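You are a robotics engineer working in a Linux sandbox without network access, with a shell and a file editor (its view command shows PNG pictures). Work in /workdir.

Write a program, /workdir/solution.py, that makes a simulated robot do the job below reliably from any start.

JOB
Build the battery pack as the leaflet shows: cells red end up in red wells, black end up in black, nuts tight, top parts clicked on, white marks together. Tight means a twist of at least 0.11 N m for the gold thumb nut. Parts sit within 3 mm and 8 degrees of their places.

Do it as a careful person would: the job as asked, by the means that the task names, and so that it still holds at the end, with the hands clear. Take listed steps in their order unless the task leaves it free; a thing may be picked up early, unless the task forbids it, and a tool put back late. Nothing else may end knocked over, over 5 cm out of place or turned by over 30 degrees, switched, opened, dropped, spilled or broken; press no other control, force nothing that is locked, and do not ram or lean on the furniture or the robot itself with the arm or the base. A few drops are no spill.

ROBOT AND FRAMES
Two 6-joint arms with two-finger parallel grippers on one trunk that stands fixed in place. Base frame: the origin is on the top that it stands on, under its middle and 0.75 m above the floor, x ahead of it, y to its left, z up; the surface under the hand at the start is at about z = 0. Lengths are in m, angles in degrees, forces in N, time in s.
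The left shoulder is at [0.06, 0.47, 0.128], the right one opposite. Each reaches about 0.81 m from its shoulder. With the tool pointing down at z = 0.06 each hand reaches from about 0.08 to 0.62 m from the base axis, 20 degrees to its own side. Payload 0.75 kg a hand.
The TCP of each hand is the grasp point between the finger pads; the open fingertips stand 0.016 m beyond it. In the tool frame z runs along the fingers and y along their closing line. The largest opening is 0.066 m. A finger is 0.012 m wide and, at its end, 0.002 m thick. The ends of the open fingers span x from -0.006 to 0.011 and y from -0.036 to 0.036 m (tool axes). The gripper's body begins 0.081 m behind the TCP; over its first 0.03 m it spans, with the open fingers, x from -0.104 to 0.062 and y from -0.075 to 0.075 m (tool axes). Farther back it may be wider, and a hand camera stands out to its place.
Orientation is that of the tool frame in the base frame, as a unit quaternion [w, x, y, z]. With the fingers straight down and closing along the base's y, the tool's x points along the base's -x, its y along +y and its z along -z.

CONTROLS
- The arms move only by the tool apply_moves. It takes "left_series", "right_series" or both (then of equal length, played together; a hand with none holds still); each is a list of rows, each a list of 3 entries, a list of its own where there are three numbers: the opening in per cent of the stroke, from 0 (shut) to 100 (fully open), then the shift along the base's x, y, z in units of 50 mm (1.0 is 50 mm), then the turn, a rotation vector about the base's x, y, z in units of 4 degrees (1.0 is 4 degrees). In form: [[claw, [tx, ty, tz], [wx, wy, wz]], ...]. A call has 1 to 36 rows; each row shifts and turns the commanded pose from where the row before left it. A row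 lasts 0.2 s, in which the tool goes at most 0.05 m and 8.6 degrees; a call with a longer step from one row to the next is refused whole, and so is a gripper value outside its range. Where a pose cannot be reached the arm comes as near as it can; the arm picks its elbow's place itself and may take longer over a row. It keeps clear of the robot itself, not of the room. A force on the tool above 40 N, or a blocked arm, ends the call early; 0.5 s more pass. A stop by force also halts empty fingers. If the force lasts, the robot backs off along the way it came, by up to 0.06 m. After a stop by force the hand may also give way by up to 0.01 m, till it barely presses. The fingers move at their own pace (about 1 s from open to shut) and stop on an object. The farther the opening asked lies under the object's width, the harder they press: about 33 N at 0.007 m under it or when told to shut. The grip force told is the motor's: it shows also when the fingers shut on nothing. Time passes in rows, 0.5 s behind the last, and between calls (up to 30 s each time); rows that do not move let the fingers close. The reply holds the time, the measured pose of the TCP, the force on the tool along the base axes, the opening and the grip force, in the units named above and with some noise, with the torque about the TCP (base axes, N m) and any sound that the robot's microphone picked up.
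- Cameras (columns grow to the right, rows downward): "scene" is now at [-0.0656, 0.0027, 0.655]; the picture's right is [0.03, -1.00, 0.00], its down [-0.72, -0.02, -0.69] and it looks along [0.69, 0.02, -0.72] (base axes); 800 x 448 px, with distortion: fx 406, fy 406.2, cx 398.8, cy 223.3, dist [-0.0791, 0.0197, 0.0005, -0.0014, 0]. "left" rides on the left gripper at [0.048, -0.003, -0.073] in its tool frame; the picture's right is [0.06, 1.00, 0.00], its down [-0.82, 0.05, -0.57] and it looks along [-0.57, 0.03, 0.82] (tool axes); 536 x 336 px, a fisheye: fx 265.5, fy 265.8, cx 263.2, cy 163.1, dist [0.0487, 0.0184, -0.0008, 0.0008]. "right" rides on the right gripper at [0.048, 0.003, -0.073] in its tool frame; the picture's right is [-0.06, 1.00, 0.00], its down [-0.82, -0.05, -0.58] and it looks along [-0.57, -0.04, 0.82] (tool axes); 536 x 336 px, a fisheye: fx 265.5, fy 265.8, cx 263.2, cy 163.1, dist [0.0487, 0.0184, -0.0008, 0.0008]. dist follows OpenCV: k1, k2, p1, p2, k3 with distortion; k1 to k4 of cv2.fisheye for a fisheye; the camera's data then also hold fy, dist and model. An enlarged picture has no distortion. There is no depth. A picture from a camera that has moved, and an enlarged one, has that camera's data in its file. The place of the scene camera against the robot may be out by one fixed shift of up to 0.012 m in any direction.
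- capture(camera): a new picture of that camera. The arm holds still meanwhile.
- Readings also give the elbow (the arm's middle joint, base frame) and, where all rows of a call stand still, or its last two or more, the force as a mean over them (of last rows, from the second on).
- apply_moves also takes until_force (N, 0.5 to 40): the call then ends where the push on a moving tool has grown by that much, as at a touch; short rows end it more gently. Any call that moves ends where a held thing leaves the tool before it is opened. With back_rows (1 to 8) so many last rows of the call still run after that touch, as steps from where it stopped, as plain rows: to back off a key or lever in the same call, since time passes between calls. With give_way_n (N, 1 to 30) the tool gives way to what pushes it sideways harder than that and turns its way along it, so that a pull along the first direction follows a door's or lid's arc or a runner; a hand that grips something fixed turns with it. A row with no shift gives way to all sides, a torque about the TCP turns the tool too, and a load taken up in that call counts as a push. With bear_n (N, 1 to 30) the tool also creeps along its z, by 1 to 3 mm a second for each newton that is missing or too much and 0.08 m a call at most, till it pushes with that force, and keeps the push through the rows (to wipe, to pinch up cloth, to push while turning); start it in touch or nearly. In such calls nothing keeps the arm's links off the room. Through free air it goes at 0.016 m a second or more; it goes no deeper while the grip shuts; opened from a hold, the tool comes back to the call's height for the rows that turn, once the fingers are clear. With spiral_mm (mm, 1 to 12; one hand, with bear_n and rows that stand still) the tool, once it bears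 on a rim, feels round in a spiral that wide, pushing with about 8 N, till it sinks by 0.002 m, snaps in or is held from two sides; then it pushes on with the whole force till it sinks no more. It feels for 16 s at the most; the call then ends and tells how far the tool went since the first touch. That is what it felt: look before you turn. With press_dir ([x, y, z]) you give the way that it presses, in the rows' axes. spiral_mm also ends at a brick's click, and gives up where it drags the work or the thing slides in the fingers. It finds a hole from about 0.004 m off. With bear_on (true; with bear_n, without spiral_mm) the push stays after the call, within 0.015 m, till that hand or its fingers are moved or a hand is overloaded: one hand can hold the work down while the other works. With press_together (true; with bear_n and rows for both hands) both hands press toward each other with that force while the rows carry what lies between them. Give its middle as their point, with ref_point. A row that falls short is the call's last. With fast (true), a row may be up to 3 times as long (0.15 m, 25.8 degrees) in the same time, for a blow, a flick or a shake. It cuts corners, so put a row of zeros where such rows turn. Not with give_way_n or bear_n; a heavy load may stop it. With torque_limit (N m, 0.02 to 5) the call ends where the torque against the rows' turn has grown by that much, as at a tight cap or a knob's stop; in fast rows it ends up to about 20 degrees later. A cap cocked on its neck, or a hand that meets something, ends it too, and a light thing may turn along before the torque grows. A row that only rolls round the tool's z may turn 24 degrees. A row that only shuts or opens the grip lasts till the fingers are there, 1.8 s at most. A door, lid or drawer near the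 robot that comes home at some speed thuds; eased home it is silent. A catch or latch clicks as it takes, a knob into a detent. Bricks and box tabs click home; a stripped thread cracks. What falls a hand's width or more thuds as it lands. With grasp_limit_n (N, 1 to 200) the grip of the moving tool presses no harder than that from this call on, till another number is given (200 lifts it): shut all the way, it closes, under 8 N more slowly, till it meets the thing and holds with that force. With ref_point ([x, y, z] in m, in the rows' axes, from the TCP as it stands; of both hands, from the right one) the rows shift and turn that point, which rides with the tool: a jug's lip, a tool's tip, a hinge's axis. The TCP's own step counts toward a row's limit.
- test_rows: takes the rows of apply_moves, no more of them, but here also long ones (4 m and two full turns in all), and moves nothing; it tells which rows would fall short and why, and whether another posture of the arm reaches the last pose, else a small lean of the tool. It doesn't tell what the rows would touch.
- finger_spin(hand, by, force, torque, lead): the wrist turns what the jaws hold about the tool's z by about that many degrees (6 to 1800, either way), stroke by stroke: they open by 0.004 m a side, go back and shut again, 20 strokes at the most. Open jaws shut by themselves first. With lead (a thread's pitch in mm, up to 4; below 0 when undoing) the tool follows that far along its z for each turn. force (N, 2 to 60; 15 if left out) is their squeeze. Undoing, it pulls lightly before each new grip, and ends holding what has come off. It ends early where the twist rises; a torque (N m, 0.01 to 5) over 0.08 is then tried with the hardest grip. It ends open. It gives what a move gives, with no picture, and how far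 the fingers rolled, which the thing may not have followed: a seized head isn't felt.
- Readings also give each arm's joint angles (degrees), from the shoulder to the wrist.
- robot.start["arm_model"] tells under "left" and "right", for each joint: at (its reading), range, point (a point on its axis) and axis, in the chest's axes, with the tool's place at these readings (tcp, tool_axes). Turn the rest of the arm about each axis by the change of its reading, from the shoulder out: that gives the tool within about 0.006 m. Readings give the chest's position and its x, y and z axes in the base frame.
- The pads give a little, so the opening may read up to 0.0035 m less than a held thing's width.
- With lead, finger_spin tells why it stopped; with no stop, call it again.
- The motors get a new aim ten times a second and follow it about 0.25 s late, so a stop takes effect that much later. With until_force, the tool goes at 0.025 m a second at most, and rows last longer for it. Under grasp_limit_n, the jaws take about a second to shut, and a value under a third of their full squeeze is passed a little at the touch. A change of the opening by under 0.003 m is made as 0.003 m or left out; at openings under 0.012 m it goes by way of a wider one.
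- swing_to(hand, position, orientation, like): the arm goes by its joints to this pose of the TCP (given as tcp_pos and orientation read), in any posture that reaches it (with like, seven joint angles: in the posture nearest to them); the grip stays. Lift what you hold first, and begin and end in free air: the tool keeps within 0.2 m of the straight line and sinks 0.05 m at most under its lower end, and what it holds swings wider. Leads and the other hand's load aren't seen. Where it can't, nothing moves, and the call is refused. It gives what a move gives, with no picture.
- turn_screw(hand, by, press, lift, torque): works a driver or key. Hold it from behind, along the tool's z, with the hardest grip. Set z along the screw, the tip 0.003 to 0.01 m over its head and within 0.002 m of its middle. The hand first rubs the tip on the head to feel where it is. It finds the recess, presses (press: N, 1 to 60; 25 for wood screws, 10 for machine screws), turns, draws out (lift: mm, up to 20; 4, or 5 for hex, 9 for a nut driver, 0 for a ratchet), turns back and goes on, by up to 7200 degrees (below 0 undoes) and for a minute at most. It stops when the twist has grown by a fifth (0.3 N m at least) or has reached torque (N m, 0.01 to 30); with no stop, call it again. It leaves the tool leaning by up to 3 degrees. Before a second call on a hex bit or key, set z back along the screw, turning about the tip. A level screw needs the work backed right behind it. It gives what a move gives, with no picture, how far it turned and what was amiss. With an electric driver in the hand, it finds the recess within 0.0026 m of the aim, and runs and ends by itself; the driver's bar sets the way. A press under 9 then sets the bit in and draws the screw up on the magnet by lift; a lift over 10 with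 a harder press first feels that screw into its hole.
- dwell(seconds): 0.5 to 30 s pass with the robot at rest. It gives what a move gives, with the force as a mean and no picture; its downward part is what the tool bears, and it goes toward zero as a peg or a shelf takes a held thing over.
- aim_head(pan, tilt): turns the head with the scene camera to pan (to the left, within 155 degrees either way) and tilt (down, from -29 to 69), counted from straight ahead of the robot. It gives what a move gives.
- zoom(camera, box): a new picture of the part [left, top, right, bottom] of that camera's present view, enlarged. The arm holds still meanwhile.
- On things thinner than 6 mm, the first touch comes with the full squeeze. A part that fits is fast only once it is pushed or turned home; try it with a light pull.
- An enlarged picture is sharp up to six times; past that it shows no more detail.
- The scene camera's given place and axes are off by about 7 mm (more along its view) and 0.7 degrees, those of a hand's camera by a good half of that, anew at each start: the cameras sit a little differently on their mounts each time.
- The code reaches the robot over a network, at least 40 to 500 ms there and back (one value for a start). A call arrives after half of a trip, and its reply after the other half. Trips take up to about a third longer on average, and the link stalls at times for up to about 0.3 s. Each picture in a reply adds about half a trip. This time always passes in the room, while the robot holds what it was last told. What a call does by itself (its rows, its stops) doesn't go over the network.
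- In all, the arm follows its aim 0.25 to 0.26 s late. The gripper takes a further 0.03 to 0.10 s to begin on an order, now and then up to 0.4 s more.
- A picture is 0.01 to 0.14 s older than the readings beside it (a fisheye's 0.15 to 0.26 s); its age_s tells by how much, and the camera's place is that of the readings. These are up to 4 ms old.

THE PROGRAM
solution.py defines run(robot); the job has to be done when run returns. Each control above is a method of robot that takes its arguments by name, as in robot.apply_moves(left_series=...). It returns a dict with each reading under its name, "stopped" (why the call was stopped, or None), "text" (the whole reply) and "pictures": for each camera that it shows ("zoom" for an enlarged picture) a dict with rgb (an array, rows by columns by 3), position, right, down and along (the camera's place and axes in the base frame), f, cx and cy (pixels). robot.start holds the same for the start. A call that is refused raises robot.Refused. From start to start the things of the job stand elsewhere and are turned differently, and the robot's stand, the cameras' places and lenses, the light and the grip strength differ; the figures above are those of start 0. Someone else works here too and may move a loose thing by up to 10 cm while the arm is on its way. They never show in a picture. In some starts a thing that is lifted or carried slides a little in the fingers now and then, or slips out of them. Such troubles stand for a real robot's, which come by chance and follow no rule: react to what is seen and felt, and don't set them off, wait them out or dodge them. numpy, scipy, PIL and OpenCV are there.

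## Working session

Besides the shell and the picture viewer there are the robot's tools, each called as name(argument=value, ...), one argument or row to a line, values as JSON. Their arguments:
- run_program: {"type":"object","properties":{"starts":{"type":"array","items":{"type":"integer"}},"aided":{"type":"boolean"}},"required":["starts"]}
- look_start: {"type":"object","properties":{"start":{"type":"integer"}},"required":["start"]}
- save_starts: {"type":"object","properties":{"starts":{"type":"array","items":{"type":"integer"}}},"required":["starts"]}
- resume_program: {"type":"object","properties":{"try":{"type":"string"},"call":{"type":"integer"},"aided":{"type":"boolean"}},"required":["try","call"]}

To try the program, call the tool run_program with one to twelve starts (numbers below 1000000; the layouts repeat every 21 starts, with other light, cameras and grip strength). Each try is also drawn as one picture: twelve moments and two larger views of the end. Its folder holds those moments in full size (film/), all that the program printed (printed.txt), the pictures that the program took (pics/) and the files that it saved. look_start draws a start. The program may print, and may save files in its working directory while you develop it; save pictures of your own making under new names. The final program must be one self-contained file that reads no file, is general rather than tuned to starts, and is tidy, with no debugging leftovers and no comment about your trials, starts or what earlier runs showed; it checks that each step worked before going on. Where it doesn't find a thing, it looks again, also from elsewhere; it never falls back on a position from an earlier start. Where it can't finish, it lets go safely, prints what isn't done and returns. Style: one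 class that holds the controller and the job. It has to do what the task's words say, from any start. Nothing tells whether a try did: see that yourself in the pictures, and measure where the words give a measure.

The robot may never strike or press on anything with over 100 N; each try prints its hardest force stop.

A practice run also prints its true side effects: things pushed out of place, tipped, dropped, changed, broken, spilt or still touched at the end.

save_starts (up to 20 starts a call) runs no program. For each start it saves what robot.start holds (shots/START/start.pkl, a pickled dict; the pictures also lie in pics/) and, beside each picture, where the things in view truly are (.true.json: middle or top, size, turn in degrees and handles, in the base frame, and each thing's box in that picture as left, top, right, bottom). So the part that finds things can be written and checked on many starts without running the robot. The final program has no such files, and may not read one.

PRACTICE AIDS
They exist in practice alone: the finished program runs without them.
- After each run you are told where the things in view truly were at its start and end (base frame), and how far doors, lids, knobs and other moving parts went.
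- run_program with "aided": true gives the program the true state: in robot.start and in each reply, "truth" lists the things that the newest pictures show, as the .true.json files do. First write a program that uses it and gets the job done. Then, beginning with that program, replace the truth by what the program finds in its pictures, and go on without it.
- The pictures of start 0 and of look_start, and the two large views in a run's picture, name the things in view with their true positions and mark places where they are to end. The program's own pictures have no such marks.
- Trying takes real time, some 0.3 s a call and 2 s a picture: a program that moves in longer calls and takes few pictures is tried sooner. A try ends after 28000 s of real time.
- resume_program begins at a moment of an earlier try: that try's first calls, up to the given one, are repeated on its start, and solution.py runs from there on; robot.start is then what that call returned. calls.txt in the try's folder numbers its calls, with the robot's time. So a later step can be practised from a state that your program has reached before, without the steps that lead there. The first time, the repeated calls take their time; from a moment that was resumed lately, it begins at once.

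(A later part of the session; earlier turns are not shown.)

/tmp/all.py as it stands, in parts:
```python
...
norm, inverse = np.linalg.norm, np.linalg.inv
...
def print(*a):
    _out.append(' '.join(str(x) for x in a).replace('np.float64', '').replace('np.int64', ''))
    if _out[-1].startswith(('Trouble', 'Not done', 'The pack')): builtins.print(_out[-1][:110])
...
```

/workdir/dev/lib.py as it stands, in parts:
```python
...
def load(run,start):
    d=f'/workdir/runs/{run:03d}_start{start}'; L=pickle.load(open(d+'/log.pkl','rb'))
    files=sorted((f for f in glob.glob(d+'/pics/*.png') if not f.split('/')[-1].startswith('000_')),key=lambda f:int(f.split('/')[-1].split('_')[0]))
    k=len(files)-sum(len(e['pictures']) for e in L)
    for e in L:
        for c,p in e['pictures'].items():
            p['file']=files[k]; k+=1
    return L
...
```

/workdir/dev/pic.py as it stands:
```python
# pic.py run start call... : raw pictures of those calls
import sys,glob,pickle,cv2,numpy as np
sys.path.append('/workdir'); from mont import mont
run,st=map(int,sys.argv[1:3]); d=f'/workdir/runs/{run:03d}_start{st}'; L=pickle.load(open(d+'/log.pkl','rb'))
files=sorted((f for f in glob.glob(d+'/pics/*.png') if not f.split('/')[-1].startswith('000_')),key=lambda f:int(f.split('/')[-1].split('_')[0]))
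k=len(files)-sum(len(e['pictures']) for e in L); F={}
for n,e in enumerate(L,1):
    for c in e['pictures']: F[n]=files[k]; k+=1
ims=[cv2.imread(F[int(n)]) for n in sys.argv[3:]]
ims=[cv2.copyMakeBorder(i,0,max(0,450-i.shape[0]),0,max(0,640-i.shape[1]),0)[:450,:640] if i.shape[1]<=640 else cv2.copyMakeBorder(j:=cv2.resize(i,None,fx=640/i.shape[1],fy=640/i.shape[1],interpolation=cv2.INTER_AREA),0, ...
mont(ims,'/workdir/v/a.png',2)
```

```bash
cd /workdir; cat src/10_geometry.py src/35_search.py
```

```text
"""Builds the six-cell battery pack with two arms, guided by models of the parts fitted to the pictures.

Lengths are in mm and angles in degrees; a pose is a 4 x 4 matrix.
"""
import itertools
from types import SimpleNamespace as Record

import cv2
import numpy as np
from scipy.linalg import block_diag
from scipy.spatial import ConvexHull
from scipy.spatial.transform import Rotation

norm, inverse = np.linalg.norm, np.linalg.inv
X, Y, Z = np.eye(3)


# ---------------------------------------------------------------- geometry

def unit(v):
    return v / (norm(v, axis=-1, keepdims=True) + 1e-12)


def turn(vector):
    """The rotation matrix of a rotation vector in degrees."""
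    return cv2.Rodrigues(np.radians(np.asarray(vector, float)))[0]


def turn_vector(R):
    return Rotation.from_matrix(R).as_rotvec(degrees=True)


def pose(p=(0, 0, 0), R=None):
    T = np.eye(4)
    T[:3, 3] = p
    if R is not None:
        T[:3, :3] = R
    return T


def place(T, points):
    """Points carried by a pose, or by each pose of a stack."""
    shift = T[..., None, :3, 3] if T.ndim > 2 else T[:3, 3]
    return np.asarray(points, float) @ np.swapaxes(T[..., :3, :3], -1, -2) + shift


def hinge(axis, degrees, at=(0, 0, 0)):
    """The poses at a point that are turned by one or many angles about axis 0, 1 or 2."""
    a = np.radians(degrees)
    T = np.tile(pose(at), np.shape(a) + (1, 1))
    i, j = (axis + 1) % 3, (axis + 2) % 3
    T[..., i, i] = T[..., j, j] = np.cos(a)
    T[..., j, i], T[..., i, j] = np.sin(a), -np.sin(a)
    return T


def shifted(T, by):
    return pose(by) @ T


def about(point, vector):
    """The motion that turns about a point."""
    R = turn(vector)
    return pose(point - R @ point, R)


def angle(a, b):
    return np.degrees(np.arccos(np.clip(unit(a) @ unit(b), -1, 1)))


def wrap(degrees, period=360):
    return (degrees + period / 2) % period - period / 2


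def heading(v):
    return np.degrees(np.arctan2(v[1], v[0]))


def turn_onto(a, b):
    """The rotation vector that takes direction a to direction b."""
    return unit(np.cross(a, b)) * angle(a, b)


def twist_between(A, B):
    """The shift and the rotation vector that take pose A to pose B."""
    return np.r_[B[:3, 3] - A[:3, 3], turn_vector(B[:3, :3] @ A[:3, :3].T)]


def twisted(T, twist):
    return pose(T[:3, 3] + twist[:3], turn(twist[3:]) @ T[:3, :3])


def between(A, B, share):
    return twisted(A, share * twist_between(A, B))


def apart(A, B):
    """The distance and the angle between two poses."""
    return norm(twist_between(A, B).reshape(2, 3), axis=1)


def tool(azimuth, lean):
    """A tool orientation whose fingers close level and lean from straight down toward an azimuth."""
    return turn(azimuth * Z) @ turn(-lean * Y) @ np.diag([-1.0, 1, -1])


def around(centre, half):
    """The corners of a box about a point."""
    return np.array(centre) + np.array(list(itertools.product((-1, 1), repeat=3))) * half


def ramp(value, low, high):
    return np.clip((value - low) / (high - low), 0, 1)


# ---------------------------------------------------------------- solids

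RED, ORANGE, GOLD, YELLOW, GREEN, TEAL, BLUE, WHITE, BLACK, GREY, STEEL, MAT, ANY = range(13)
BRIGHTNESS = np.array([1, 1, 1, 1, 1, 1, 1, 2.2, 0.25, 1, 1, 1, 1])


def box(colour, x, y, z, half_x, half_y):
    """A box about x, y that spans the pair of heights z."""
    return 'box', (x - half_x, y - half_y, z[0], x + half_x, y + half_y, z[1], colour)


def tube(colour, x, y, z, radius, bore=0):
    """An upright cylinder or tube about x, y that spans the pair of heights z."""
    return 'tube', (x, y, z[0], z[1], radius, bore, colour)


def hull(colour, corners):
    return 'hull', (np.array(corners, float), colour)


def frame(colour, x, y, z, half_x, half_y, wall):
    """The four walls of a rectangular socket."""
    return ([box(colour, x + s * (half_x - wall / 2), y, z, wall / 2, half_y) for s in (-1, 1)]
            + [box(colour, x, y + s * (half_y - wall / 2), z, half_x, wall / 2) for s in (-1, 1)])


def solid(*pieces):
    """A shape made of boxes, tubes and convex hulls, with points and tangents along its edges."""
    shape = Record(boxes=np.array([p for k, p in pieces if k == 'box'], float).reshape(-1, 7),
                   tubes=np.array([p for k, p in pieces if k == 'tube'], float).reshape(-1, 7), hulls=[])
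    lines, points, tangents = [], [], []
    for b in shape.boxes:
        corners = np.array(list(itertools.product(*zip(b[:3], b[3:6]))))
        lines += [corners[[i, i | bit]] for i in range(8) for bit in (1, 2, 4) if not i & bit]
    for corners, colour in (p for k, p in pieces if k == 'hull'):
        faces = ConvexHull(corners)
        shape.hulls.append((np.unique(faces.equations.round(6), axis=0), colour))
        lines += [corners[list(pair)] for pair in
                  sorted({pair for face in faces.simplices for pair in itertools.combinations(sorted(face), 2)})]
    for a, b in lines:
        n = int(np.clip(norm(b - a) / 2.37, 2, 40))
        points.append(a + np.outer((np.arange(n) + 0.7) / (n + 0.4), b - a))
        tangents.append(np.tile(unit(b - a), (n, 1)))
    a = np.linspace(0, 2 * np.pi, 32, endpoint=False)
    for x, y, low, high, radius, bore, _ in shape.tubes:
        for r, z in itertools.product((radius, bore) if bore else (radius,), (low, high)):
            points.append(np.c_[x + r * np.cos(a), y + r * np.sin(a), z + 0 * a])
            tangents.append(np.c_[-np.sin(a), np.cos(a), 0 * a])
    shape.points, shape.tangents = np.vstack(points), np.vstack(tangents)
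    shape.low, shape.high = shape.points.min(0), shape.points.max(0)
    shape.middle, shape.radius = (shape.low + shape.high) / 2, norm(shape.high - shape.low) / 2
    return shape


def thinned(points, spacing):
    return points[np.unique(points // spacing, axis=0, return_index=True)[1]]


def body(shape, T, **more):
    return Record(shape=shape, T=T, **more)


def middle(thing):
    return place(thing.T, thing.shape.middle)


def surround(thing, T):
    """The corners of a box that holds a body at a pose, with a margin."""
    return place(T, around(thing.shape.middle, (thing.shape.high - thing.shape.low) / 2 + 8))


def gaps(points, bodies, within=40):
    """How far each point lies from the nearest of the bodies, up to a limit."""
    flat = points.reshape(-1, 3)
    nearest = np.full(len(flat), float(within))
    low, high = flat.min(0), flat.max(0)
    for thing in bodies:
        if norm(middle(thing) - np.clip(middle(thing), low, high)) < thing.shape.radius + within:
            local = place(inverse(thing.T), flat)
            near = np.flatnonzero(((local > thing.shape.low - within) & (local < thing.shape.high + within)).all(1))
            nearest[near] = np.minimum(nearest[near], distance_to(thing.shape, local[near]))
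    return nearest.reshape(points.shape[:-1])


def outline(shape, eye):
    """The shape's edge points and tangents, with the flanks of its cylinders as seen from the eye."""
    points, tangents = [shape.points], [shape.tangents]
    share = np.linspace(0.08, 0.92, 12)
    for x, y, low, high, radius, _, _ in shape.tubes:
        distance = np.hypot(eye[0] - x, eye[1] - y)
        if distance > radius and high - low > 2:
            for side in (-1, 1):
                a = np.arctan2(eye[1] - y, eye[0] - x) + side * np.arccos(radius / distance)
                foot = [x + 1.002 * radius * np.cos(a), y + 1.002 * radius * np.sin(a), low]
                points.append(foot + np.outer(share * (high - low), Z))
                tangents.append(np.tile(Z, (len(share), 1)))
    return np.vstack(points), np.vstack(tangents)


def distance_to(shape, points):
    """How far points in the shape's frame lie outside it."""
    nearest = np.full(len(points), np.inf)
    for b in shape.boxes:
        beyond = np.maximum(b[:3] - points, points - b[3:6])
        nearest = np.minimum(nearest, norm(np.maximum(beyond, 0), axis=1) + np.minimum(beyond.max(1), 0))
    for x, y, low, high, radius, bore, _ in shape.tubes:
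        out = np.hypot(points[:, 0] - x, points[:, 1] - y)
        side = np.maximum(out - radius, bore - out) if bore else out - radius
        end = np.maximum(low - points[:, 2], points[:, 2] - high)
        outside = np.hypot(np.maximum(side, 0), np.maximum(end, 0))
        nearest = np.minimum(nearest, outside + np.minimum(np.maximum(side, end), 0))
    for planes, _ in shape.hulls:
        nearest = np.minimum(nearest, (points @ planes[:, :3].T + planes[:, 3]).max(1))
    return nearest


def cast_shape(shape, eye, rays):
    """Depth, colour and normal where rays from the eye first meet the shape, all in its own frame."""
    rays = np.where(np.abs(rays) < 1e-9, 1e-9, rays)
    depth, colour, normal = np.full(len(rays), np.inf), np.full(len(rays), ANY), np.zeros(rays.shape)
    rows = np.arange(len(rays))

    def take(t, colours, normals_of):
        k = t.argmin(1)
        hit = t[rows, k] < depth
        depth[hit], colour[hit] = t[rows, k][hit], colours[k[hit]]
        normal[hit] = normals_of(rows[hit], k[hit])

    if len(shape.boxes):
        a, b = ((shape.boxes[:, i:i + 3] - eye) / rays[:, None] for i in (0, 3))
        enter, leave = np.minimum(a, b), np.maximum(a, b).min(2)
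        first = enter.max(2)
        take(np.where((first < leave) & (first > 0), first, np.inf), shape.boxes[:, 6],
             lambda i, k: -np.sign(rays[i]) * np.eye(3)[enter[i, k].argmax(1)])
    if len(shape.tubes):
        t = shape.tubes
        off = eye[:2] - t[:, :2]
        flat = (rays[:, :2] ** 2).sum(1)[:, None]
        nearest = -(rays[:, :2] @ off.T) / flat
        miss = (off ** 2).sum(1) - nearest ** 2 * flat
        outer, inner = (np.sqrt(np.maximum(t[:, i] ** 2 - miss, 0) / flat) for i in (4, 5))
        a, b = ((t[:, i] - eye[2]) / rays[:, 2:] for i in (2, 3))
        cap = np.minimum(a, b)
        first, leave = np.maximum(cap, nearest - outer), np.minimum(np.maximum(a, b), nearest + outer)
        in_bore = np.abs(first - nearest) < inner
        first = np.where(in_bore, nearest + inner, first)

        def tube_normals(i, k):
            wall = unit(off[k] + first[i, k, None] * rays[i, :2]) * np.where(in_bore[i, k], -1, 1)[:, None]
            return np.where((first[i, k] == cap[i, k])[:, None], -np.sign(rays[i]) * Z, np.c_[wall, 0 * i])

        take(np.where((first < leave) & (first > 0), first, np.inf), t[:, 6], tube_normals)
    for planes, paint in shape.hulls:
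        slope = rays @ planes[:, :3].T
        cross = -(planes[:, :3] @ eye + planes[:, 3]) / np.where(slope == 0, 1e-12, slope)
        enter = np.where(slope < 0, cross, -np.inf)
        first, leave = enter.max(1), np.where(slope < 0, np.inf, cross).min(1)
        take(np.where((first < leave) & (first > 0), first, np.inf)[:, None], np.array([paint]),
             lambda i, k: planes[enter[i].argmax(1), :3])
    return depth, colour, normal


def cast(bodies, eye, rays):
    """Depth, colour, normal and index of the body that each unit ray from the eye meets first."""
    depth, colour = np.full(len(rays), np.inf), np.full(len(rays), ANY)
    normal, which = np.zeros(rays.shape), np.full(len(rays), -1)
    for index, thing in enumerate(bodies):
        to_middle = middle(thing) - eye
        near = np.flatnonzero(to_middle @ to_middle - (rays @ to_middle) ** 2 < thing.shape.radius ** 2)
        if len(near):
            d, c, n = cast_shape(thing.shape, place(inverse(thing.T), eye), rays[near] @ thing.T[:3, :3])
            front = d < depth[near]
            i = near[front]
            depth[i], colour[i], normal[i], which[i] = d[front], c[front], n[front] @ thing.T[:3, :3].T, index
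    return depth, colour, normal, which


# ---------------------------------------------------------------- finding things

def unexplained(view):
    """A copy of the view in which the parts of its scene are painted over."""
    cell = 2
    vivid = coarse_shares(view, cell)[..., :BLACK].max(2) > 0.2
    rows, columns = np.nonzero(vivid)
    colours = cast(view.scene, view.T[:3, 3], sight(view, (np.c_[columns, rows] + 0.5) * cell - 0.5))[1]
    known = np.zeros(vivid.shape, np.uint8)
    known[rows, columns] = colours < BLACK
    known = cv2.resize(cv2.dilate(known, np.ones((3, 3))), tuple(view.size), interpolation=cv2.INTER_NEAREST)
    return Record(**{**vars(view), 'shares': {}, 'rgb': np.where(known[..., None], np.float32(128), view.rgb)})


def blobs(view, colour):
    """The middles of the patches of a colour at the height of the tray, with their areas, largest first."""
    cell = 2
    mask = cv2.morphologyEx((coarse_shares(view, cell)[..., colour] > 0.5).astype(np.uint8), cv2.MORPH_OPEN,
                            np.ones((2, 2)))
    count, labels = cv2.connectedComponents(cv2.dilate(mask, np.ones((3, 3))))
    found = []
    for k in range(1, count):
        pixels = (np.argwhere((labels == k) & (mask > 0))[:, ::-1] + 0.5) * cell - 0.5
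        point = at_height(view, pixels.mean(0), 15)
        found.append(Record(pixel=pixels.mean(0), point=point,
                            area=len(pixels) * (cell / pixels_per_mm(view, point)) ** 2))
    return sorted(found, key=lambda blob: -blob.area)


def laid(view, kind, R, pixel, floor):
    """The pose of a part, turned by R, that rests on the floor with its middle at a pixel."""
    centre = R @ kind.shape.middle
    rise = centre[2] - (kind.shape.points @ R[2]).min()
    point = at_height(view, pixel, floor(at_height(view, pixel, TRAY_FLOOR + rise)) + rise)
    return pose(point - centre, R)


def recognise(view, blob, kinds, floor):
    """The part of one of these kinds that best explains a blob; its score is the share of its edges that show."""
    scene, tried = view.scene, []
    scale = pixels_per_mm(view, blob.point)
    for kind in kinds:
        size = kind.shape.radius
        for R in kind.rests:
            if any(part.kind is kind and part.score > 0.55 for part in tried):
                break
            guesses = []
            for yaw in range(0, 360 // len(kind.spins) if abs(R[2, 2]) > 0.9 else 360, 15):
                part = body(kind.shape, laid(view, kind, turn(yaw * Z) @ R, blob.pixel, floor), kind=kind)
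                view.scene = scene + [part]
                shift, part.overlap = best_shift(view, [part], 0.8 * size * scale)
                part.T = laid(view, kind, part.T[:3, :3], blob.pixel + shift, floor)
                guesses.append(part)
            for part in sorted(guesses, key=lambda guess: -guess.overlap)[:2 if len(kind.spins) > 1 else 4]:
                view.scene = scene + [part]
                tilt = max(size / 18, 2.5)
                fit([(view, part)], [freedom([part], middle(part), [10, 10, size / 12], [tilt, tilt, 10])],
                    0.14 * size)
                share, count = agreement([view], part)
                part.score = share * min(1, best_shift(view, [part], 2)[1] + 0.3)
                part.worth = (part.score - 0.3) * np.sqrt(count) * (1 if R is kind.rests[0] else 0.75)
                tried.append(part)
    view.scene = scene
    return max(tried, key=lambda part: part.worth)


def level(part):
    """Takes a part that seems nearly level to be level."""
    for R in part.kind.rests:
        up = part.T[:3, :3] @ R[2]
        if angle(up, Z) < 2.2:
            part.T = about(middle(part), turn_onto(up, Z)) @ part.T


def leaflet_pose(view):
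    """Where the leaflet's foot best fits a patch without mat that has mat behind it and to its sides."""
    step, half = 3, LEAFLET_FOOT.high[:2]
    grid = np.moveaxis(np.mgrid[-100:520:step, -600:600:step, 0:1], 0, -1)[:, :, 0]
    red, green, _ = cv2.split(cv2.remap(cv2.blur(view.rgb, (3, 3)), project(view, grid).astype(np.float32), None,
                                        cv2.INTER_LINEAR))
    greenness = (green - red) / (green + red + 20)
    mat = ramp(greenness / np.percentile(greenness[green > 0], 80), 0.2, 0.5).astype(np.float32)
    patch = np.moveaxis(np.mgrid[-180:181:step, -270:271:step], 0, -1)
    found = []
    for yaw in range(-20, 21, 2):
        local = patch @ turn(yaw * Z)[:2, :2]
        outside = (np.abs(local) - half).max(2)
        inside, border = (band & (local[..., 0] < 20) for band in (outside < 0, np.abs(outside - 8) < 8))
        fits = cv2.matchTemplate(mat, (border / border.sum() - inside / inside.sum()).astype(np.float32),
                                 cv2.TM_CCORR)
        i, j = np.unravel_index(fits.argmax(), fits.shape)
        found.append(Record(score=fits[i, j], T=pose(grid[i, j] - np.r_[patch[0, 0], 0], turn(yaw * Z))))
    return max(found, key=lambda guess: guess.score).T
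```

```bash
cd /workdir; python3 dev/pic.py 30 70 876 877 900 901 915 916
```

```text
(1350, 1280, 3)
```

View /workdir/v/a.png

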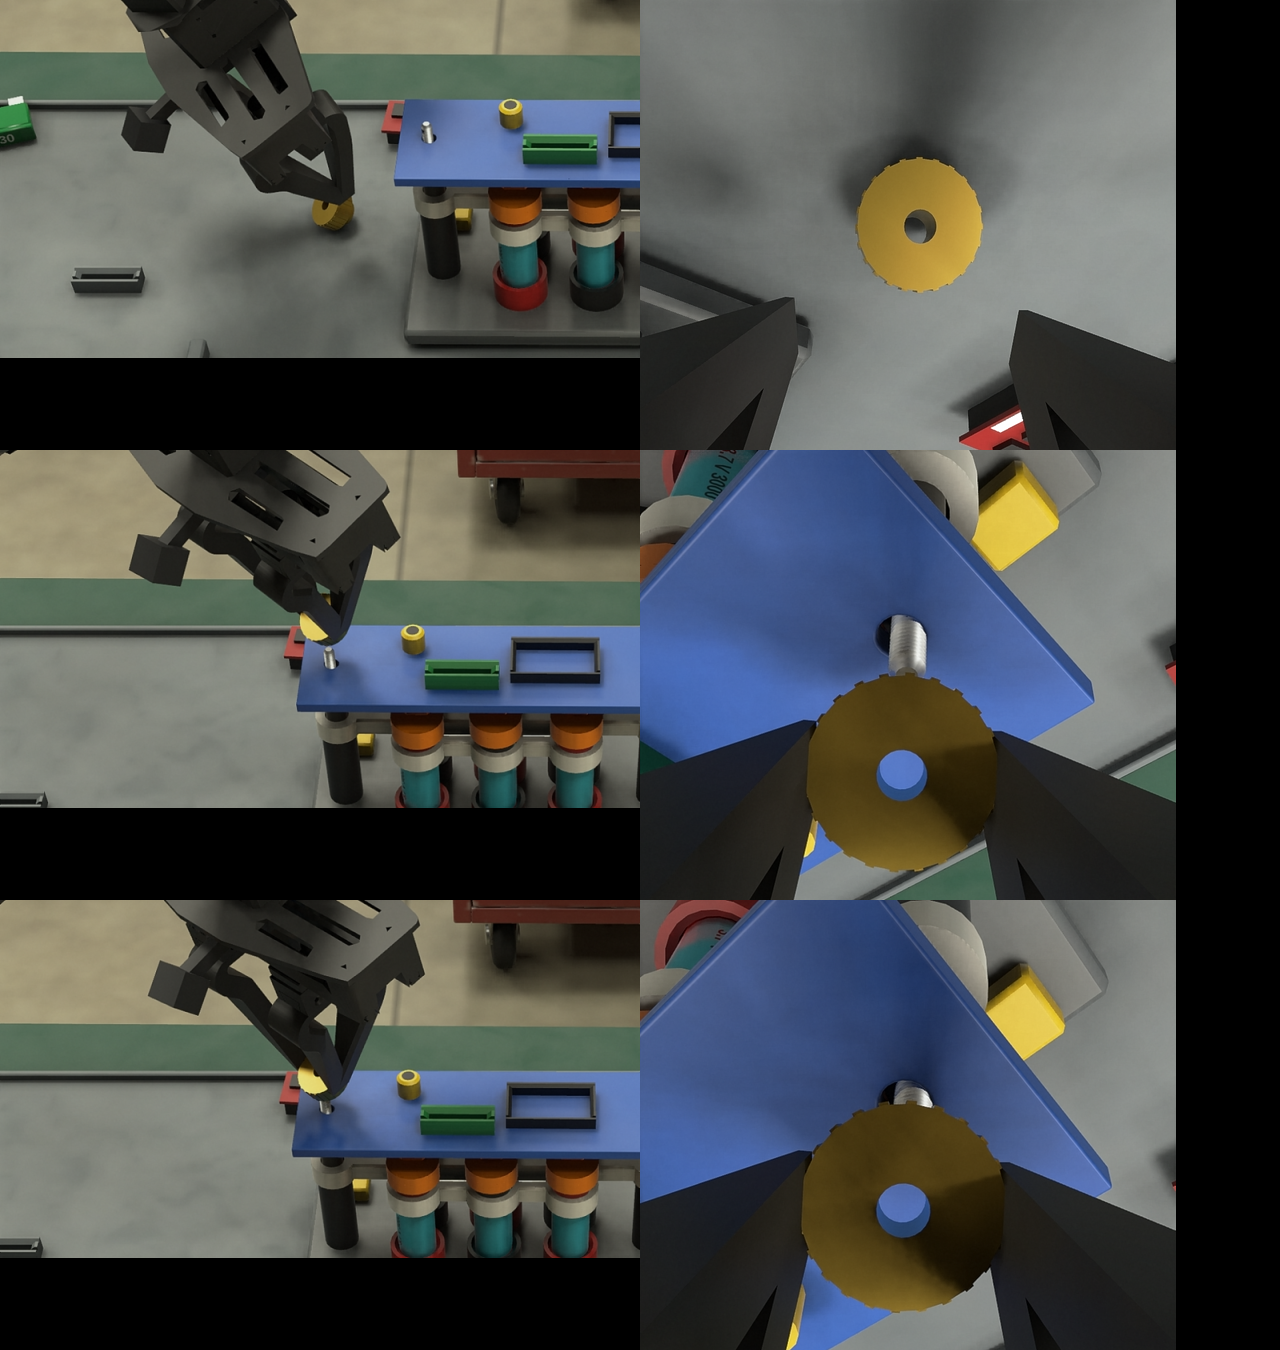

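```bash
cd /workdir; cat src/30_vision.py; python3 - <<'E'
import pickle, numpy as np
from scipy.spatial.transform import Rotation
np.set_printoptions(precision=2, suppress=True, linewidth=200)
L=pickle.load(open('runs/030_start70/log.pkl','rb'))
for n in [845,863,875,880,884,895,899,914,980,994]:
    e=L[n-1]; T=e['post']['left']['T']
    s=T[:3,:3]@[-45,0,89]; s/=np.linalg.norm(s)
    print(n,e['control'],T[:3,3],'z',T[:3,2],'y',T[:3,1],'sight',s)
E
```

```text
# ---------------------------------------------------------------- vision

SWELL = 0.4


def camera_pose(picture):
    u, _, vt = np.linalg.svd(np.column_stack([picture['right'], picture['down'], picture['along']]))
    return pose(1000 * np.array(picture['position']), u @ vt)


def zoom_box(picture, points):
    """The part of a camera's distorted picture that holds these points of its frame."""
    k, size = picture['dist'], np.array(picture['rgb'].shape[1::-1])
    out, ahead = norm(points[:, :2], axis=1, keepdims=True) + 1e-9, points[:, 2:]
    r = np.minimum(np.arctan2(out, ahead), 1) if len(k) == 4 else np.minimum(out / np.maximum(ahead, 1), 1.5)
    distorted = r * (1 + k[0] * r ** 2 + k[1] * r ** 4)
    pixels = [picture['cx'], picture['cy']] + picture['f'] * distorted * points[:, :2] / out
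    low, high = np.clip([pixels.min(0), pixels.max(0)], 0, size)
    half = np.maximum((high - low) / 2, 40)
    centre = np.clip((low + high) / 2, half, size - half)
    return [int(edge) for edge in np.r_[centre - half, centre + half]]


def make_view(picture, T, scene):
    """A pinhole picture of a scene from camera pose T, balanced so that the tray comes out mid grey."""
    rgb = picture['rgb'].astype(np.float32)
    view = Record(T=T, scene=scene, f=picture['f'], centre=np.array([picture['cx'], picture['cy']]),
                  size=np.array(rgb.shape[1::-1]), shares={})
    few = rgb[::4, ::4].reshape(-1, 3)
    value = few.max(1)
    grey = few[(value - few.min(1) < 0.17 * value) & (value > 62) & (value < 215)]
    if len(grey) > 0.03 * len(few):
        rgb *= 128 / np.median(grey, axis=0)
    view.rgb = cv2.GaussianBlur(rgb, (0, 0), 0.7)
    return view


def project(view, points):
    p = place(inverse(view.T), points)
    return view.centre + view.f * p[..., :2] / np.maximum(p[..., 2:], 1)


def sight(view, pixels):
    """The unit rays through pixels."""
    p = (np.asarray(pixels, float) - view.centre) / view.f
    return unit(np.concatenate([p, np.ones_like(p[..., :1])], -1)) @ view.T[:3, :3].T


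def at_height(view, pixels, z):
    rays = sight(view, pixels)
    return view.T[:3, 3] + rays * (z - view.T[2, 3]) / np.minimum(rays[..., 2:], -1e-3)


def in_frame(view, pixels, margin=3):
    return ((pixels > margin) & (pixels < view.size - 1 - margin)).all(-1)


def pixels_per_mm(view, point):
    return view.f / max((point - view.T[:3, 3]) @ view.T[:3, 2], 20)


def among(thing, things):
    return any(thing is other for other in things)


def colour_shares(rgb):
    """How well each pixel of a float image fits each colour class, from 0 to 1, along a new last axis."""
    hue, saturation, value = cv2.split(cv2.cvtColor(rgb, cv2.COLOR_RGB2HSV))
    lit = ramp(saturation * value, 8, 22)

    def vivid(centre, width, least):
        return ramp(np.abs(wrap(hue - centre)), width + 7, width) * ramp(saturation, least - 0.12, least + 0.05) * lit

    plain = 1 - ramp(saturation, 0.2, 0.38) * lit
    green = np.maximum(vivid(130, 14, 0.52), vivid(133, 10, 0.3) * ramp(saturation * value, 36, 50))
    shares = [vivid(357, 11, 0.33), vivid(24, 8, 0.38), vivid(54, 17, 0.36), vivid(49, 9, 0.42), green,
              vivid(187, 12, 0.45), vivid(226, 14, 0.35), plain * ramp(value, 85, 165), plain * ramp(value, 115, 70),
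              plain * ramp(value, 20, 45) * ramp(value, 225, 180), plain,
              vivid(150, 18, 0.18), np.ones_like(hue)]
    return np.stack(shares, -1)


def coarse_shares(view, cell):
    """The colour shares of the view in square cells of so many pixels, with a stricter white."""
    if cell not in view.shares:
        width, height = view.size // cell
        small = cv2.resize(view.rgb[:height * cell, :width * cell], (width, height), interpolation=cv2.INTER_AREA)
        shares = colour_shares(small).astype(np.float32)
        shares[..., WHITE] *= ramp(small.max(2), 145, 180)
        view.shares[cell] = shares
    return view.shares[cell]


def visible_edges(view, thing):
    """The body's edge points that the view should show, with what it should show to either side of them."""
    eye = view.T[:3, 3]
    local, tangents = outline(thing.shape, place(inverse(thing.T), eye))
    points = place(thing.T, local)
    pixels = project(view, points)
    index = np.flatnonzero(in_frame(view, pixels, 6) & ((points - eye) @ view.T[:3, 2] > 25))
    distance = norm(points[index] - eye, axis=1)
    index = index[cast(view.scene, eye, unit(points[index] - eye))[0] > distance - 0.5]
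    along = unit(project(view, points[index] + 0.1 * tangents[index] @ thing.T[:3, :3].T) - pixels[index])
    across = along[:, ::-1] * [1, -1]
    slot = np.c_[pixels[index] // 5, np.abs(along[:, 0]) > 0.7]
    single = np.unique(slot, axis=0, return_index=True)[1]
    index, across = index[single], across[single]
    beside = np.vstack([pixels[index] + side * across for side in (-2, 2)])
    _, colours, normals, _ = cast(view.scene, eye, sight(view, beside))
    colours, normals = colours.reshape(2, -1), normals.reshape(2, -1, 3)
    shade = BRIGHTNESS[colours] * (0.5 + 0.5 * np.maximum(normals[..., 2], 0))
    alike = (normals[0] * normals[1]).sum(1) > 0.7
    creased = ~alike & (np.abs(shade[0] - shade[1]) > 0.15 * shade.max(0)) & ~np.isin(colours[0], (BLACK, GOLD))
    keep = (colours[0] != colours[1]) | creased
    plain = np.isin(colours, (BLACK, GREY, WHITE)).all(0) | (colours[0] == colours[1])
    contrast = np.log(shade[1] / shade[0])
    rise = np.where(plain & (np.abs(contrast) > 0.3), np.sign(contrast), 0)
    return Record(local=local[index[keep]], across=across[keep], colours=colours[:, keep], rise=rise[keep])


def edge_scores(view, pixels, edges, reach):
    """How much the picture looks like each expected edge, at each whole step across it within reach."""
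    steps = np.arange(-reach - 4, reach + 5)
    along = edges.across[:, ::-1] * [1, -1]
    grid = pixels[:, None] + steps[:, None] * edges.across[:, None]
    profile = sum(cv2.remap(view.rgb, (grid + s * along[:, None]).astype(np.float32), None, cv2.INTER_LINEAR,
                            borderMode=cv2.BORDER_REPLICATE) for s in (-1.3, 0, 1.3)) / 3
    change = (profile[:, 2:] - profile[:, :-2]) / 2
    slope = norm(change, axis=2)
    shares = colour_shares(profile)
    shares[..., [GOLD, MAT]] = np.maximum(shares[..., [GOLD, MAT]], 0.6)  # gold mirrors, and cameras bleach the mat
    rows = np.arange(len(pixels))
    before, after = shares[rows, 1:-7, edges.colours[0]], shares[rows, 7:-1, edges.colours[1]]
    swapped = shares[rows, 1:-7, edges.colours[1]] * shares[rows, 7:-1, edges.colours[0]]
    differ = ((edges.colours[0] != edges.colours[1]) & (edges.rise == 0))[:, None]
    inner = slope[:, 3:-3]
    score = inner / (inner + 6) * ramp(inner, 1.2, 2.5) * (0.12 + 0.88 * before) * (0.12 + 0.88 * after)
    score *= np.where(differ, 1 - 0.7 * swapped, 1) * (change[:, 3:-3].sum(2) * edges.rise[:, None] >= 0)
    return score, slope[:, 2:-2]


def find_edges(view, thing, reach):
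    """The body's visible edge points, with where the picture shows each of them and how surely."""
    edges = visible_edges(view, thing)
    edges.pixels, edges.sure, edges.reach = project(view, place(thing.T, edges.local)), np.zeros(0), reach
    if len(edges.local):
        score, slope = edge_scores(view, edges.pixels, edges, reach)
        steps = np.arange(-reach, reach + 1)
        score = score * (slope[:, 1:-1] >= np.maximum(slope[:, :-2], slope[:, 2:]))
        best = (score * np.exp(-0.4 * (steps / reach) ** 2)).argmax(1)
        rows = np.arange(len(best))
        a, b, c = (slope[rows, best + k] for k in range(3))
        offset = steps[best] + np.clip(0.5 * (a - c) / np.minimum(a - 2 * b + c, -1e-6), -0.5, 0.5)
        edges.pixels += offset[:, None] * edges.across
        edges.sure = np.where(score[rows, best] > 0.06, score[rows, best], 0)
    return edges


def edge_errors(view, thing, edges):
    return ((edges.pixels - project(view, place(thing.T, edges.local))) * edges.across).sum(1)


def agreement(views, *things):
    """The share of the bodies' expected edges that the views show, and the number of those expected."""
    hits = []
    for view, thing in itertools.product(views, things):
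        edges = find_edges(view, thing, 3)
        slack = np.clip(0.45 * pixels_per_mm(view, middle(thing)), 1.4, 2.5)
        hits += list((edges.sure > 0.12) & (np.abs(edge_errors(view, thing, edges)) < slack))
    return sum(hits) / (len(hits) + 2), len(hits)


def darkness(view, thing, shifts):
    """How much darker the picture is just inside a black body's outline than outside, for each shift of the view."""
    edges = visible_edges(view, thing)
    outward = np.where(edges.colours[0] == BLACK, 4, -4)[:, None] * edges.across
    pixels = project(view, place(thing.T, edges.local) - shifts[:, None])
    shade = np.log(cv2.GaussianBlur(view.rgb.max(2), (0, 0), 1.5) + 8)
    inside, outside = (cv2.remap(shade, (pixels + side * outward).astype(np.float32), None, cv2.INTER_LINEAR,
                                 borderMode=cv2.BORDER_REPLICATE) for side in (-1, 1))
    return np.clip(outside - inside, -0.3, 1).sum(1)


def freedom(members, pivot, shift, twist):
    """One unknown motion of bodies or views, with its expected shift and twist about a pivot."""
    spread = np.r_[np.ones(3) * shift, np.ones(3) * twist]
    return Record(members=members, pivot=np.array(pivot, float), step=np.zeros(6), prior=np.diag(spread ** 2))


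def adjust(matches, freedoms, strictness):
    """One robust least-squares step of the freedoms toward matched edge points."""
    H = block_diag(*[inverse(f.prior) for f in freedoms])
    g = -H @ np.concatenate([f.step for f in freedoms])
    for view, thing, edges in matches:
        points, error = place(thing.T, edges.local), edge_errors(view, thing, edges)
        seen = place(inverse(view.T), points)
        pull = np.c_[edges.across, -(edges.across * seen[:, :2]).sum(1) / seen[:, 2]]
        pull = (pull * view.f / seen[:, 2:]) @ view.T[:3, :3].T
        J = np.zeros((len(points), len(g)))
        for k, f in enumerate(freedoms):
            sign = among(thing, f.members) - among(view, f.members)
            if sign:
                J[:, 6 * k:6 * k + 6] = sign * np.c_[pull, np.radians(np.cross(points - f.pivot, pull))]
        tolerance = edges.reach / strictness
        weight = edges.sure / (1 + (error / tolerance) ** 2) ** 2
        weight *= 60 / (60 + weight.sum()) * 3 / max(tolerance, 1) ** 2
        # Rounded and mirroring edges make a body seem a little too large or too small, which must not pass for range.
        swell = ((edges.pixels - project(view, middle(thing))) * edges.across).sum(1) * SWELL / thing.shape.radius
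        weighted = J.T * weight - np.outer(J.T @ (weight * swell), weight * swell) / (1 + weight @ swell ** 2)
        H += weighted @ J
        g += weighted @ error
    covariance = inverse(H)
    for k, (f, step) in enumerate(zip(freedoms, (covariance @ g).reshape(-1, 6))):
        motion = shifted(about(f.pivot, step[3:]), step[:3])
        for member in f.members:
            member.T = motion @ member.T
        f.step, f.pivot = f.step + step, f.pivot + step[:3]
        f.doubt = covariance[6 * k:6 * k + 6, 6 * k:6 * k + 6]


def fit(pairs, freedoms, reach):
    """Moves the freedoms till the edges of each (view, body) pair lie on those of the picture, within reach."""
    for share in (1, 0.7, 0.4, 0.2, 0):
        matches = [(view, thing, find_edges(view, thing, int(np.clip(
            share * reach * pixels_per_mm(view, middle(thing)), 3, 24)))) for view, thing in pairs]
        for strictness in (1.7, 2.5, 3.3):
            adjust(matches, freedoms, strictness)


def best_shift(view, bodies, reach):
    """The shift in pixels, within reach, that lays the bodies' colours best over the picture, and how well."""
    pixels = project(view, np.vstack([place(b.T, b.shape.points) for b in bodies]))
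    low, high = np.maximum(pixels.min(0) - 12, 0), np.minimum(pixels.max(0) + 12, view.size - 1)
    if (high - low < 12).any():
        return np.zeros(2), 0.0
    cell = int(np.clip(np.sqrt(np.prod(high - low)) / 45, 2, 6))
    shares = coarse_shares(view, cell)
    low, high = (low // cell).astype(int), np.minimum(high // cell, np.array(shares.shape[1::-1]) - 1).astype(int)
    grid = np.stack(np.meshgrid(*map(np.arange, low, high + 1)), -1)
    _, colour, _, which = cast(view.scene, view.T[:3, 3], sight(view, (grid.reshape(-1, 2) + 0.5) * cell - 0.5))
    colour, which = colour.reshape(grid.shape[:2]), which.reshape(grid.shape[:2])
    own = np.isin(which, [i for i, b in enumerate(view.scene) if among(b, bodies)])
    span = int(reach // cell) + 1
    total, area = np.zeros((2 * span + 1,) * 2, np.float32), 0
    for paint in range(GREY):
        mask = (own & (colour == paint)).astype(np.float32)
        if mask.sum() > 3:
            rim = cv2.dilate(mask, np.ones((7, 7))) * (colour != paint) * (own | (colour != BLACK))
            worth = (0.4 if paint in (BLACK, WHITE) else 1) / np.sqrt(mask.sum())
            window = np.pad(shares[..., paint], span)[low[1]:high[1] + 2 * span + 1, low[0]:high[0] + 2 * span + 1]
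            kernel = mask - rim * min(1, 0.8 * mask.sum() / (rim.sum() + 1))
            total += worth * cv2.matchTemplate(window, kernel.astype(np.float32), cv2.TM_CCORR)
            area += worth * mask.sum()
    if not area:
        return np.zeros(2), 0.0
    offsets = np.stack(np.meshgrid(*[np.arange(-span, span + 1)] * 2), -1) * cell
    total = total / area * (1 - 0.1 * (offsets ** 2).sum(-1) / reach ** 2)
    best = np.unravel_index(total.argmax(), total.shape)
    return offsets[best].astype(float), float(total[best])


def rough_fit(groups, freedoms, reach):
    """Moves the freedoms till the colours of each (view, bodies) group lie over those of the picture."""
    matches = []
    for view, bodies in groups:
        edges = visible_edges(view, bodies[0])
        if len(edges.local) > 10:
            point = edges.local.mean(0)
            shift, score = best_shift(view, bodies, reach * pixels_per_mm(view, place(bodies[0].T, point)))
            if score > 0.25:
                pixel = project(view, place(bodies[0].T, point)) + shift
                matches.append((view, bodies[0], Record(local=np.array([point, point]), across=np.eye(2), reach=30,
                                                        pixels=np.array([pixel, pixel]), sure=np.full(2, 600.0))))
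    for _ in range(2):
        adjust(matches, freedoms, 1)


def rate(views, part):
    """Scores how well a part fits the views; if it fits badly and is free to move, it may fit better some way off."""
    part.score = agreement(views, part)[0]
    if part.score < 0.5 and not part.fast:
        T, free = part.T, freedom([part], middle(part), 15, 8)
        rough_fit([(view, [part]) for view in views], [free], 20)
        fit([(view, part) for view in views], [free], 6)
        score = agreement(views, part)[0]
        part.T, part.score = (part.T, score) if score > part.score + 0.1 else (T, part.score)
845 apply_moves [581.56 451.11  23.47] z [-0.08 -0.02 -1.  ] y [-0.24  0.97 -0.  ] sight [ 0.36  0.09 -0.93]
863 dwell [574.17 165.38  45.32] z [ 0.37 -0.55 -0.75] y [0.88 0.46 0.09] sight [ 0.46 -0.8  -0.38]
875 dwell [579.62 161.98  54.84] z [ 0.21 -0.37 -0.91] y [0.87 0.49 0.  ] sight [ 0.39 -0.68 -0.62]
880 dwell [580.31 164.02  41.97] z [ 0.21 -0.35 -0.91] y [0.87 0.5  0.01] sight [ 0.39 -0.67 -0.63]
884 apply_moves [578.98 164.29  41.22] z [ 0.21 -0.34 -0.92] y [0.86 0.51 0.01] sight [ 0.39 -0.66 -0.64]
895 dwell [535.22  99.73 173.44] z [ 0.28 -0.31 -0.91] y [ 0.72  0.69 -0.01] sight [ 0.54 -0.57 -0.62]
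899 dwell [534.78 101.   144.23] z [ 0.22 -0.26 -0.94] y [ 0.72  0.69 -0.02] sight [ 0.49 -0.53 -0.69]
914 dwell [536.16  98.8  138.3 ] z [ 0.12 -0.17 -0.98] y [ 0.7   0.72 -0.04] sight [ 0.43 -0.46 -0.78]
980 dwell [536.06 101.22 138.33] z [ 0.18 -0.15 -0.97] y [0.68 0.73 0.02] sight [ 0.48 -0.44 -0.76]
994 dwell [518.96 113.23 125.95] z [ 0.01 -0.04 -1.  ] y [ 0.75  0.66 -0.02] sight [ 0.31 -0.37 -0.88]
```

```bash
cd /workdir; export OMP_NUM_THREADS=1 OPENBLAS_NUM_THREADS=1; python3 - <<'E'
import pickle, numpy as np, glob, re
np.set_printoptions(precision=1, suppress=True, linewidth=200)
LOW=np.array([-170, -100, 17, -150, 8, -168]);HIGH=np.array([170, 66, 165, 150, 120, 168])
for d in sorted(glob.glob('runs/029_*')+glob.glob('runs/030_*')):
    L=pickle.load(open(d+'/log.pkl','rb')); out=[]
    for a in ('left','right'):
        A=np.array([e['pre'][a]['aim'] for e in L]); R=np.minimum(A-LOW,HIGH-A)
        n=A[:,2].argmin(); j=np.unravel_index(R.argmin(),R.shape)
        out.append(f"{a[0]} elbow {A[n,2]:.0f} @{n} {L[n-1]['who'][-4:-2]} room {R.min():.0f} j{j[1]}")
    print(d[5:],*out)
E
grep -h "look . .* nut " runs/029_*/dev.txt runs/030_*/dev.txt | sed -E 's/.* nut ([0-9.]+) .*/\1/' | python3 -c "
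import sys,numpy as np; a=np.array([float(x) for x in sys.stdin]); print(len(a),np.percentile(a,[1,5,10,25,50,75,90]))"; cat dev/s3.py dev/p3.py
```

```text
029_start30 l elbow 18 @1407 ['close_on', 'set_jaws'] room 1 j2 r elbow 41 @1115 ['settle', 'nudge'] room 15 j1
029_start36 l elbow 20 @731 ['survey', 'tiles'] room 3 j2 r elbow 11 @1203 ['rise', 'glide'] room -6 j2
029_start37 l elbow 37 @604 ['rise', 'glide'] room 12 j4 r elbow 31 @0 ['park', 'travel'] room 10 j4
029_start38 l elbow 38 @1154 ['look', 'look'] room 9 j5 r elbow 39 @814 ['let_go', 'set_jaws'] room 20 j4
029_start39 l elbow 33 @928 ['survey', 'tiles'] room 6 j1 r elbow 33 @661 ['let_go', 'set_jaws'] room 16 j1
029_start40 l elbow 39 @774 ['let_go', 'set_jaws'] room 15 j4 r elbow 25 @1023 ['survey', 'tiles'] room 7 j4
029_start42 l elbow 35 @492 ['rise', 'glide'] room 12 j1 r elbow 41 @838 ['let_go', 'set_jaws'] room 18 j4
029_start43 l elbow 25 @702 ['survey', 'tiles'] room 8 j2 r elbow 29 @967 ['survey', 'tiles'] room 12 j2
029_start47 l elbow 25 @604 ['survey', 'tiles'] room 4 j4 r elbow 41 @809 ['let_go', 'set_jaws'] room 15 j4
029_start49 l elbow 31 @512 ['rise', 'glide'] room 7 j1 r elbow 17 @0 ['park', 'travel'] room -0 j2
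029_start53 l elbow -5 @671 ['rise', 'glide'] room -22 j2 r elbow 35 @459 ['look', 'look'] room 10 j4
029_start56 l elbow 18 @650 ['survey', 'tiles'] room 1 j2 r elbow 31 @1087 ['rise', 'glide'] room 6 j1
030_start20 l elbow 37 @694 ['let_go', 'set_jaws'] room 12 j5 r elbow 26 @954 ['tiles', 'tiles'] room 9 j2
030_start41 l elbow 22 @710 ['tiles', 'tiles'] room 4 j4 r elbow 36 @951 ['let_go', 'set_jaws'] room 17 j4
030_start44 l elbow 38 @1267 ['close_on', 'set_jaws'] room 7 j5 r elbow 40 @1015 ['let_go', 'set_jaws'] room 17 j4
030_start45 l elbow 24 @789 ['tiles', 'tiles'] room 5 j4 r elbow 37 @1026 ['let_go', 'set_jaws'] room 20 j2
030_start51 l elbow 40 @699 ['rise', 'glide'] room 15 j1 r elbow 38 @441 ['insert', 'travel'] room 14 j1
030_start54 l elbow 39 @763 ['rise', 'glide'] room 17 j1 r elbow 36 @1012 ['let_go', 'set_jaws'] room 14 j4
030_start57 l elbow 38 @749 ['let_go', 'set_jaws'] room 15 j4 r elbow 37 @992 ['let_go', 'set_jaws'] room 8 j1
030_start61 l elbow 22 @730 ['tiles', 'tiles'] room 5 j2 r elbow 20 @982 ['tiles', 'tiles'] room 3 j2
030_start63 l elbow 22 @587 ['close_on', 'set_jaws'] room 5 j1 r elbow 28 @948 ['tiles', 'tiles'] room 10 j4
030_start70 l elbow -6 @982 ['look', 'both_views'] room -23 j2 r elbow 23 @0 ['park', 'travel'] room 6 j4
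030_start74 l elbow 22 @570 ['rise', 'glide'] room 5 j2 r elbow 36 @1090 ['tiles', 'tiles'] room 11 j1
030_start77 l elbow 37 @687 ['let_go', 'set_jaws'] room 14 j4 r elbow 36 @1172 ['close_on', 'set_jaws'] room 6 j1
1184 [0.3683 0.48   0.52   0.58   0.64   0.7    0.797 ]
exec(open('/workdir/dev/lib.py').read())
import builtins; P=builtins.print
def snap(run,start,k):
    b=Dev.__new__(Dev); restore(b,open(f'runs/{run:03d}_start{start}/snap_{k}.txt').read().split()[1]); b.n=0; b.log=[]
    if len(b.fixtures)==4: b.fixtures+=[body(sh,pose([283.3,-6.6,0],turn(2.64*Z))) for sh in (LEAFLET_FOOT,LEAFLET_SHEET,LEAFLET_RIBS)]
    for a in b.arms: a.shunned=[]; a.rest=pose([330,620*a.side,260],tool(30*a.side,0))
    return b
def follow(b,a,T): a.read=joint_angles(a.shoulder,T); b.picture_arm(a)
# offline planning on real snapshots, optionally with things moved
exec(open('/workdir/dev/s3.py').read())
import os
SN={0:(23,21),1:(23,22),**{k:(24,k) for k in (6,7,8,10,11,12,13,14,15,16,17,18)}}
SN.update({int(d.split('start')[1])%21:(25,int(d.split('start')[1])) for d in glob.glob('runs/025_*')})
def world(k):
    b=snap(*SN[k],0)
    for a in b.arms: a.held=None; follow(b,a,pose([330,620*a.side,260],tool(30*a.side,0)))
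    return b
def show(r): return f"{r.cost:.0f}"+''.join(f" {x.arm.name[0]}{angle(-(x.T@x.hold.T)[:3,2],Z):.0f}/{x.hold.width:.0f}" for x in r.stops)
def simulate(b,verbose=True):
    out=[]
    for tg in PLACES:
        t=time.time(); seat=b.seat(tg); parts=sorted(b.loose(tg.kind),key=lambda p:norm(middle(p)-seat[:3,3]))
        if not parts: out.append(f'none {tg.kind.name}'); continue
        try: r=b.plan(parts,seat); p=r.part
        except RuntimeError: r=Record(cost=1000,stops=[]); p=parts[0]
        if r.cost>25 or (len(r.stops)>2 and tg.kind is not CELL) or time.time()-t>10: out.append(f'{tg.kind.name[:5]} [{show(r)}] {time.time()-t:.0f}s')
        p.T=seat; p.place=tg; p.fast=True
        if tg.kind is NUT:
            arm,helper=b.arms[::int(np.sign(tg.T[1,3]))]; free=b.longest_stroke(arm,p)[1]; t=time.time()
            def touch(arms,part,point,turns,ru):
                a,T=b.best_pose(arms,[pose(point+3*Z,R)@pose(-TIP+5*np.sign(R[2,0].round(3))*X) for R in turns],0); a.opening=0
                follow(b,a,tool_pose(a.shoulder,reading_for(a,T))); out.append(f'pin {angle(-T[:3,2],Z):.0f} q3={a.read[2]:.0f} c={crowding(a.bodies,b.obstacles()):.1f}')
            b.touch=touch; b.drive=lambda *a:None
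            try: b.pin_down(helper,p)
            except RuntimeError as e: out.append(str(e))
            T,arc=b.longest_stroke(arm,p); out.append(f'arc {arm.name[0]}{arc:.0f}/{free:.0f} lean {angle(-T[:3,2],Z):.0f} {time.time()-t:.0f}s')
            follow(b,helper,helper.rest)
    return out
if __name__=='__main__':
    for k in map(int,sys.argv[1:]):
        b=world(k); P(k,round(b.holder.T[0,3]),round(b.fixtures[4].T[1,3]),' | '.join(simulate(b)),flush=True)
```

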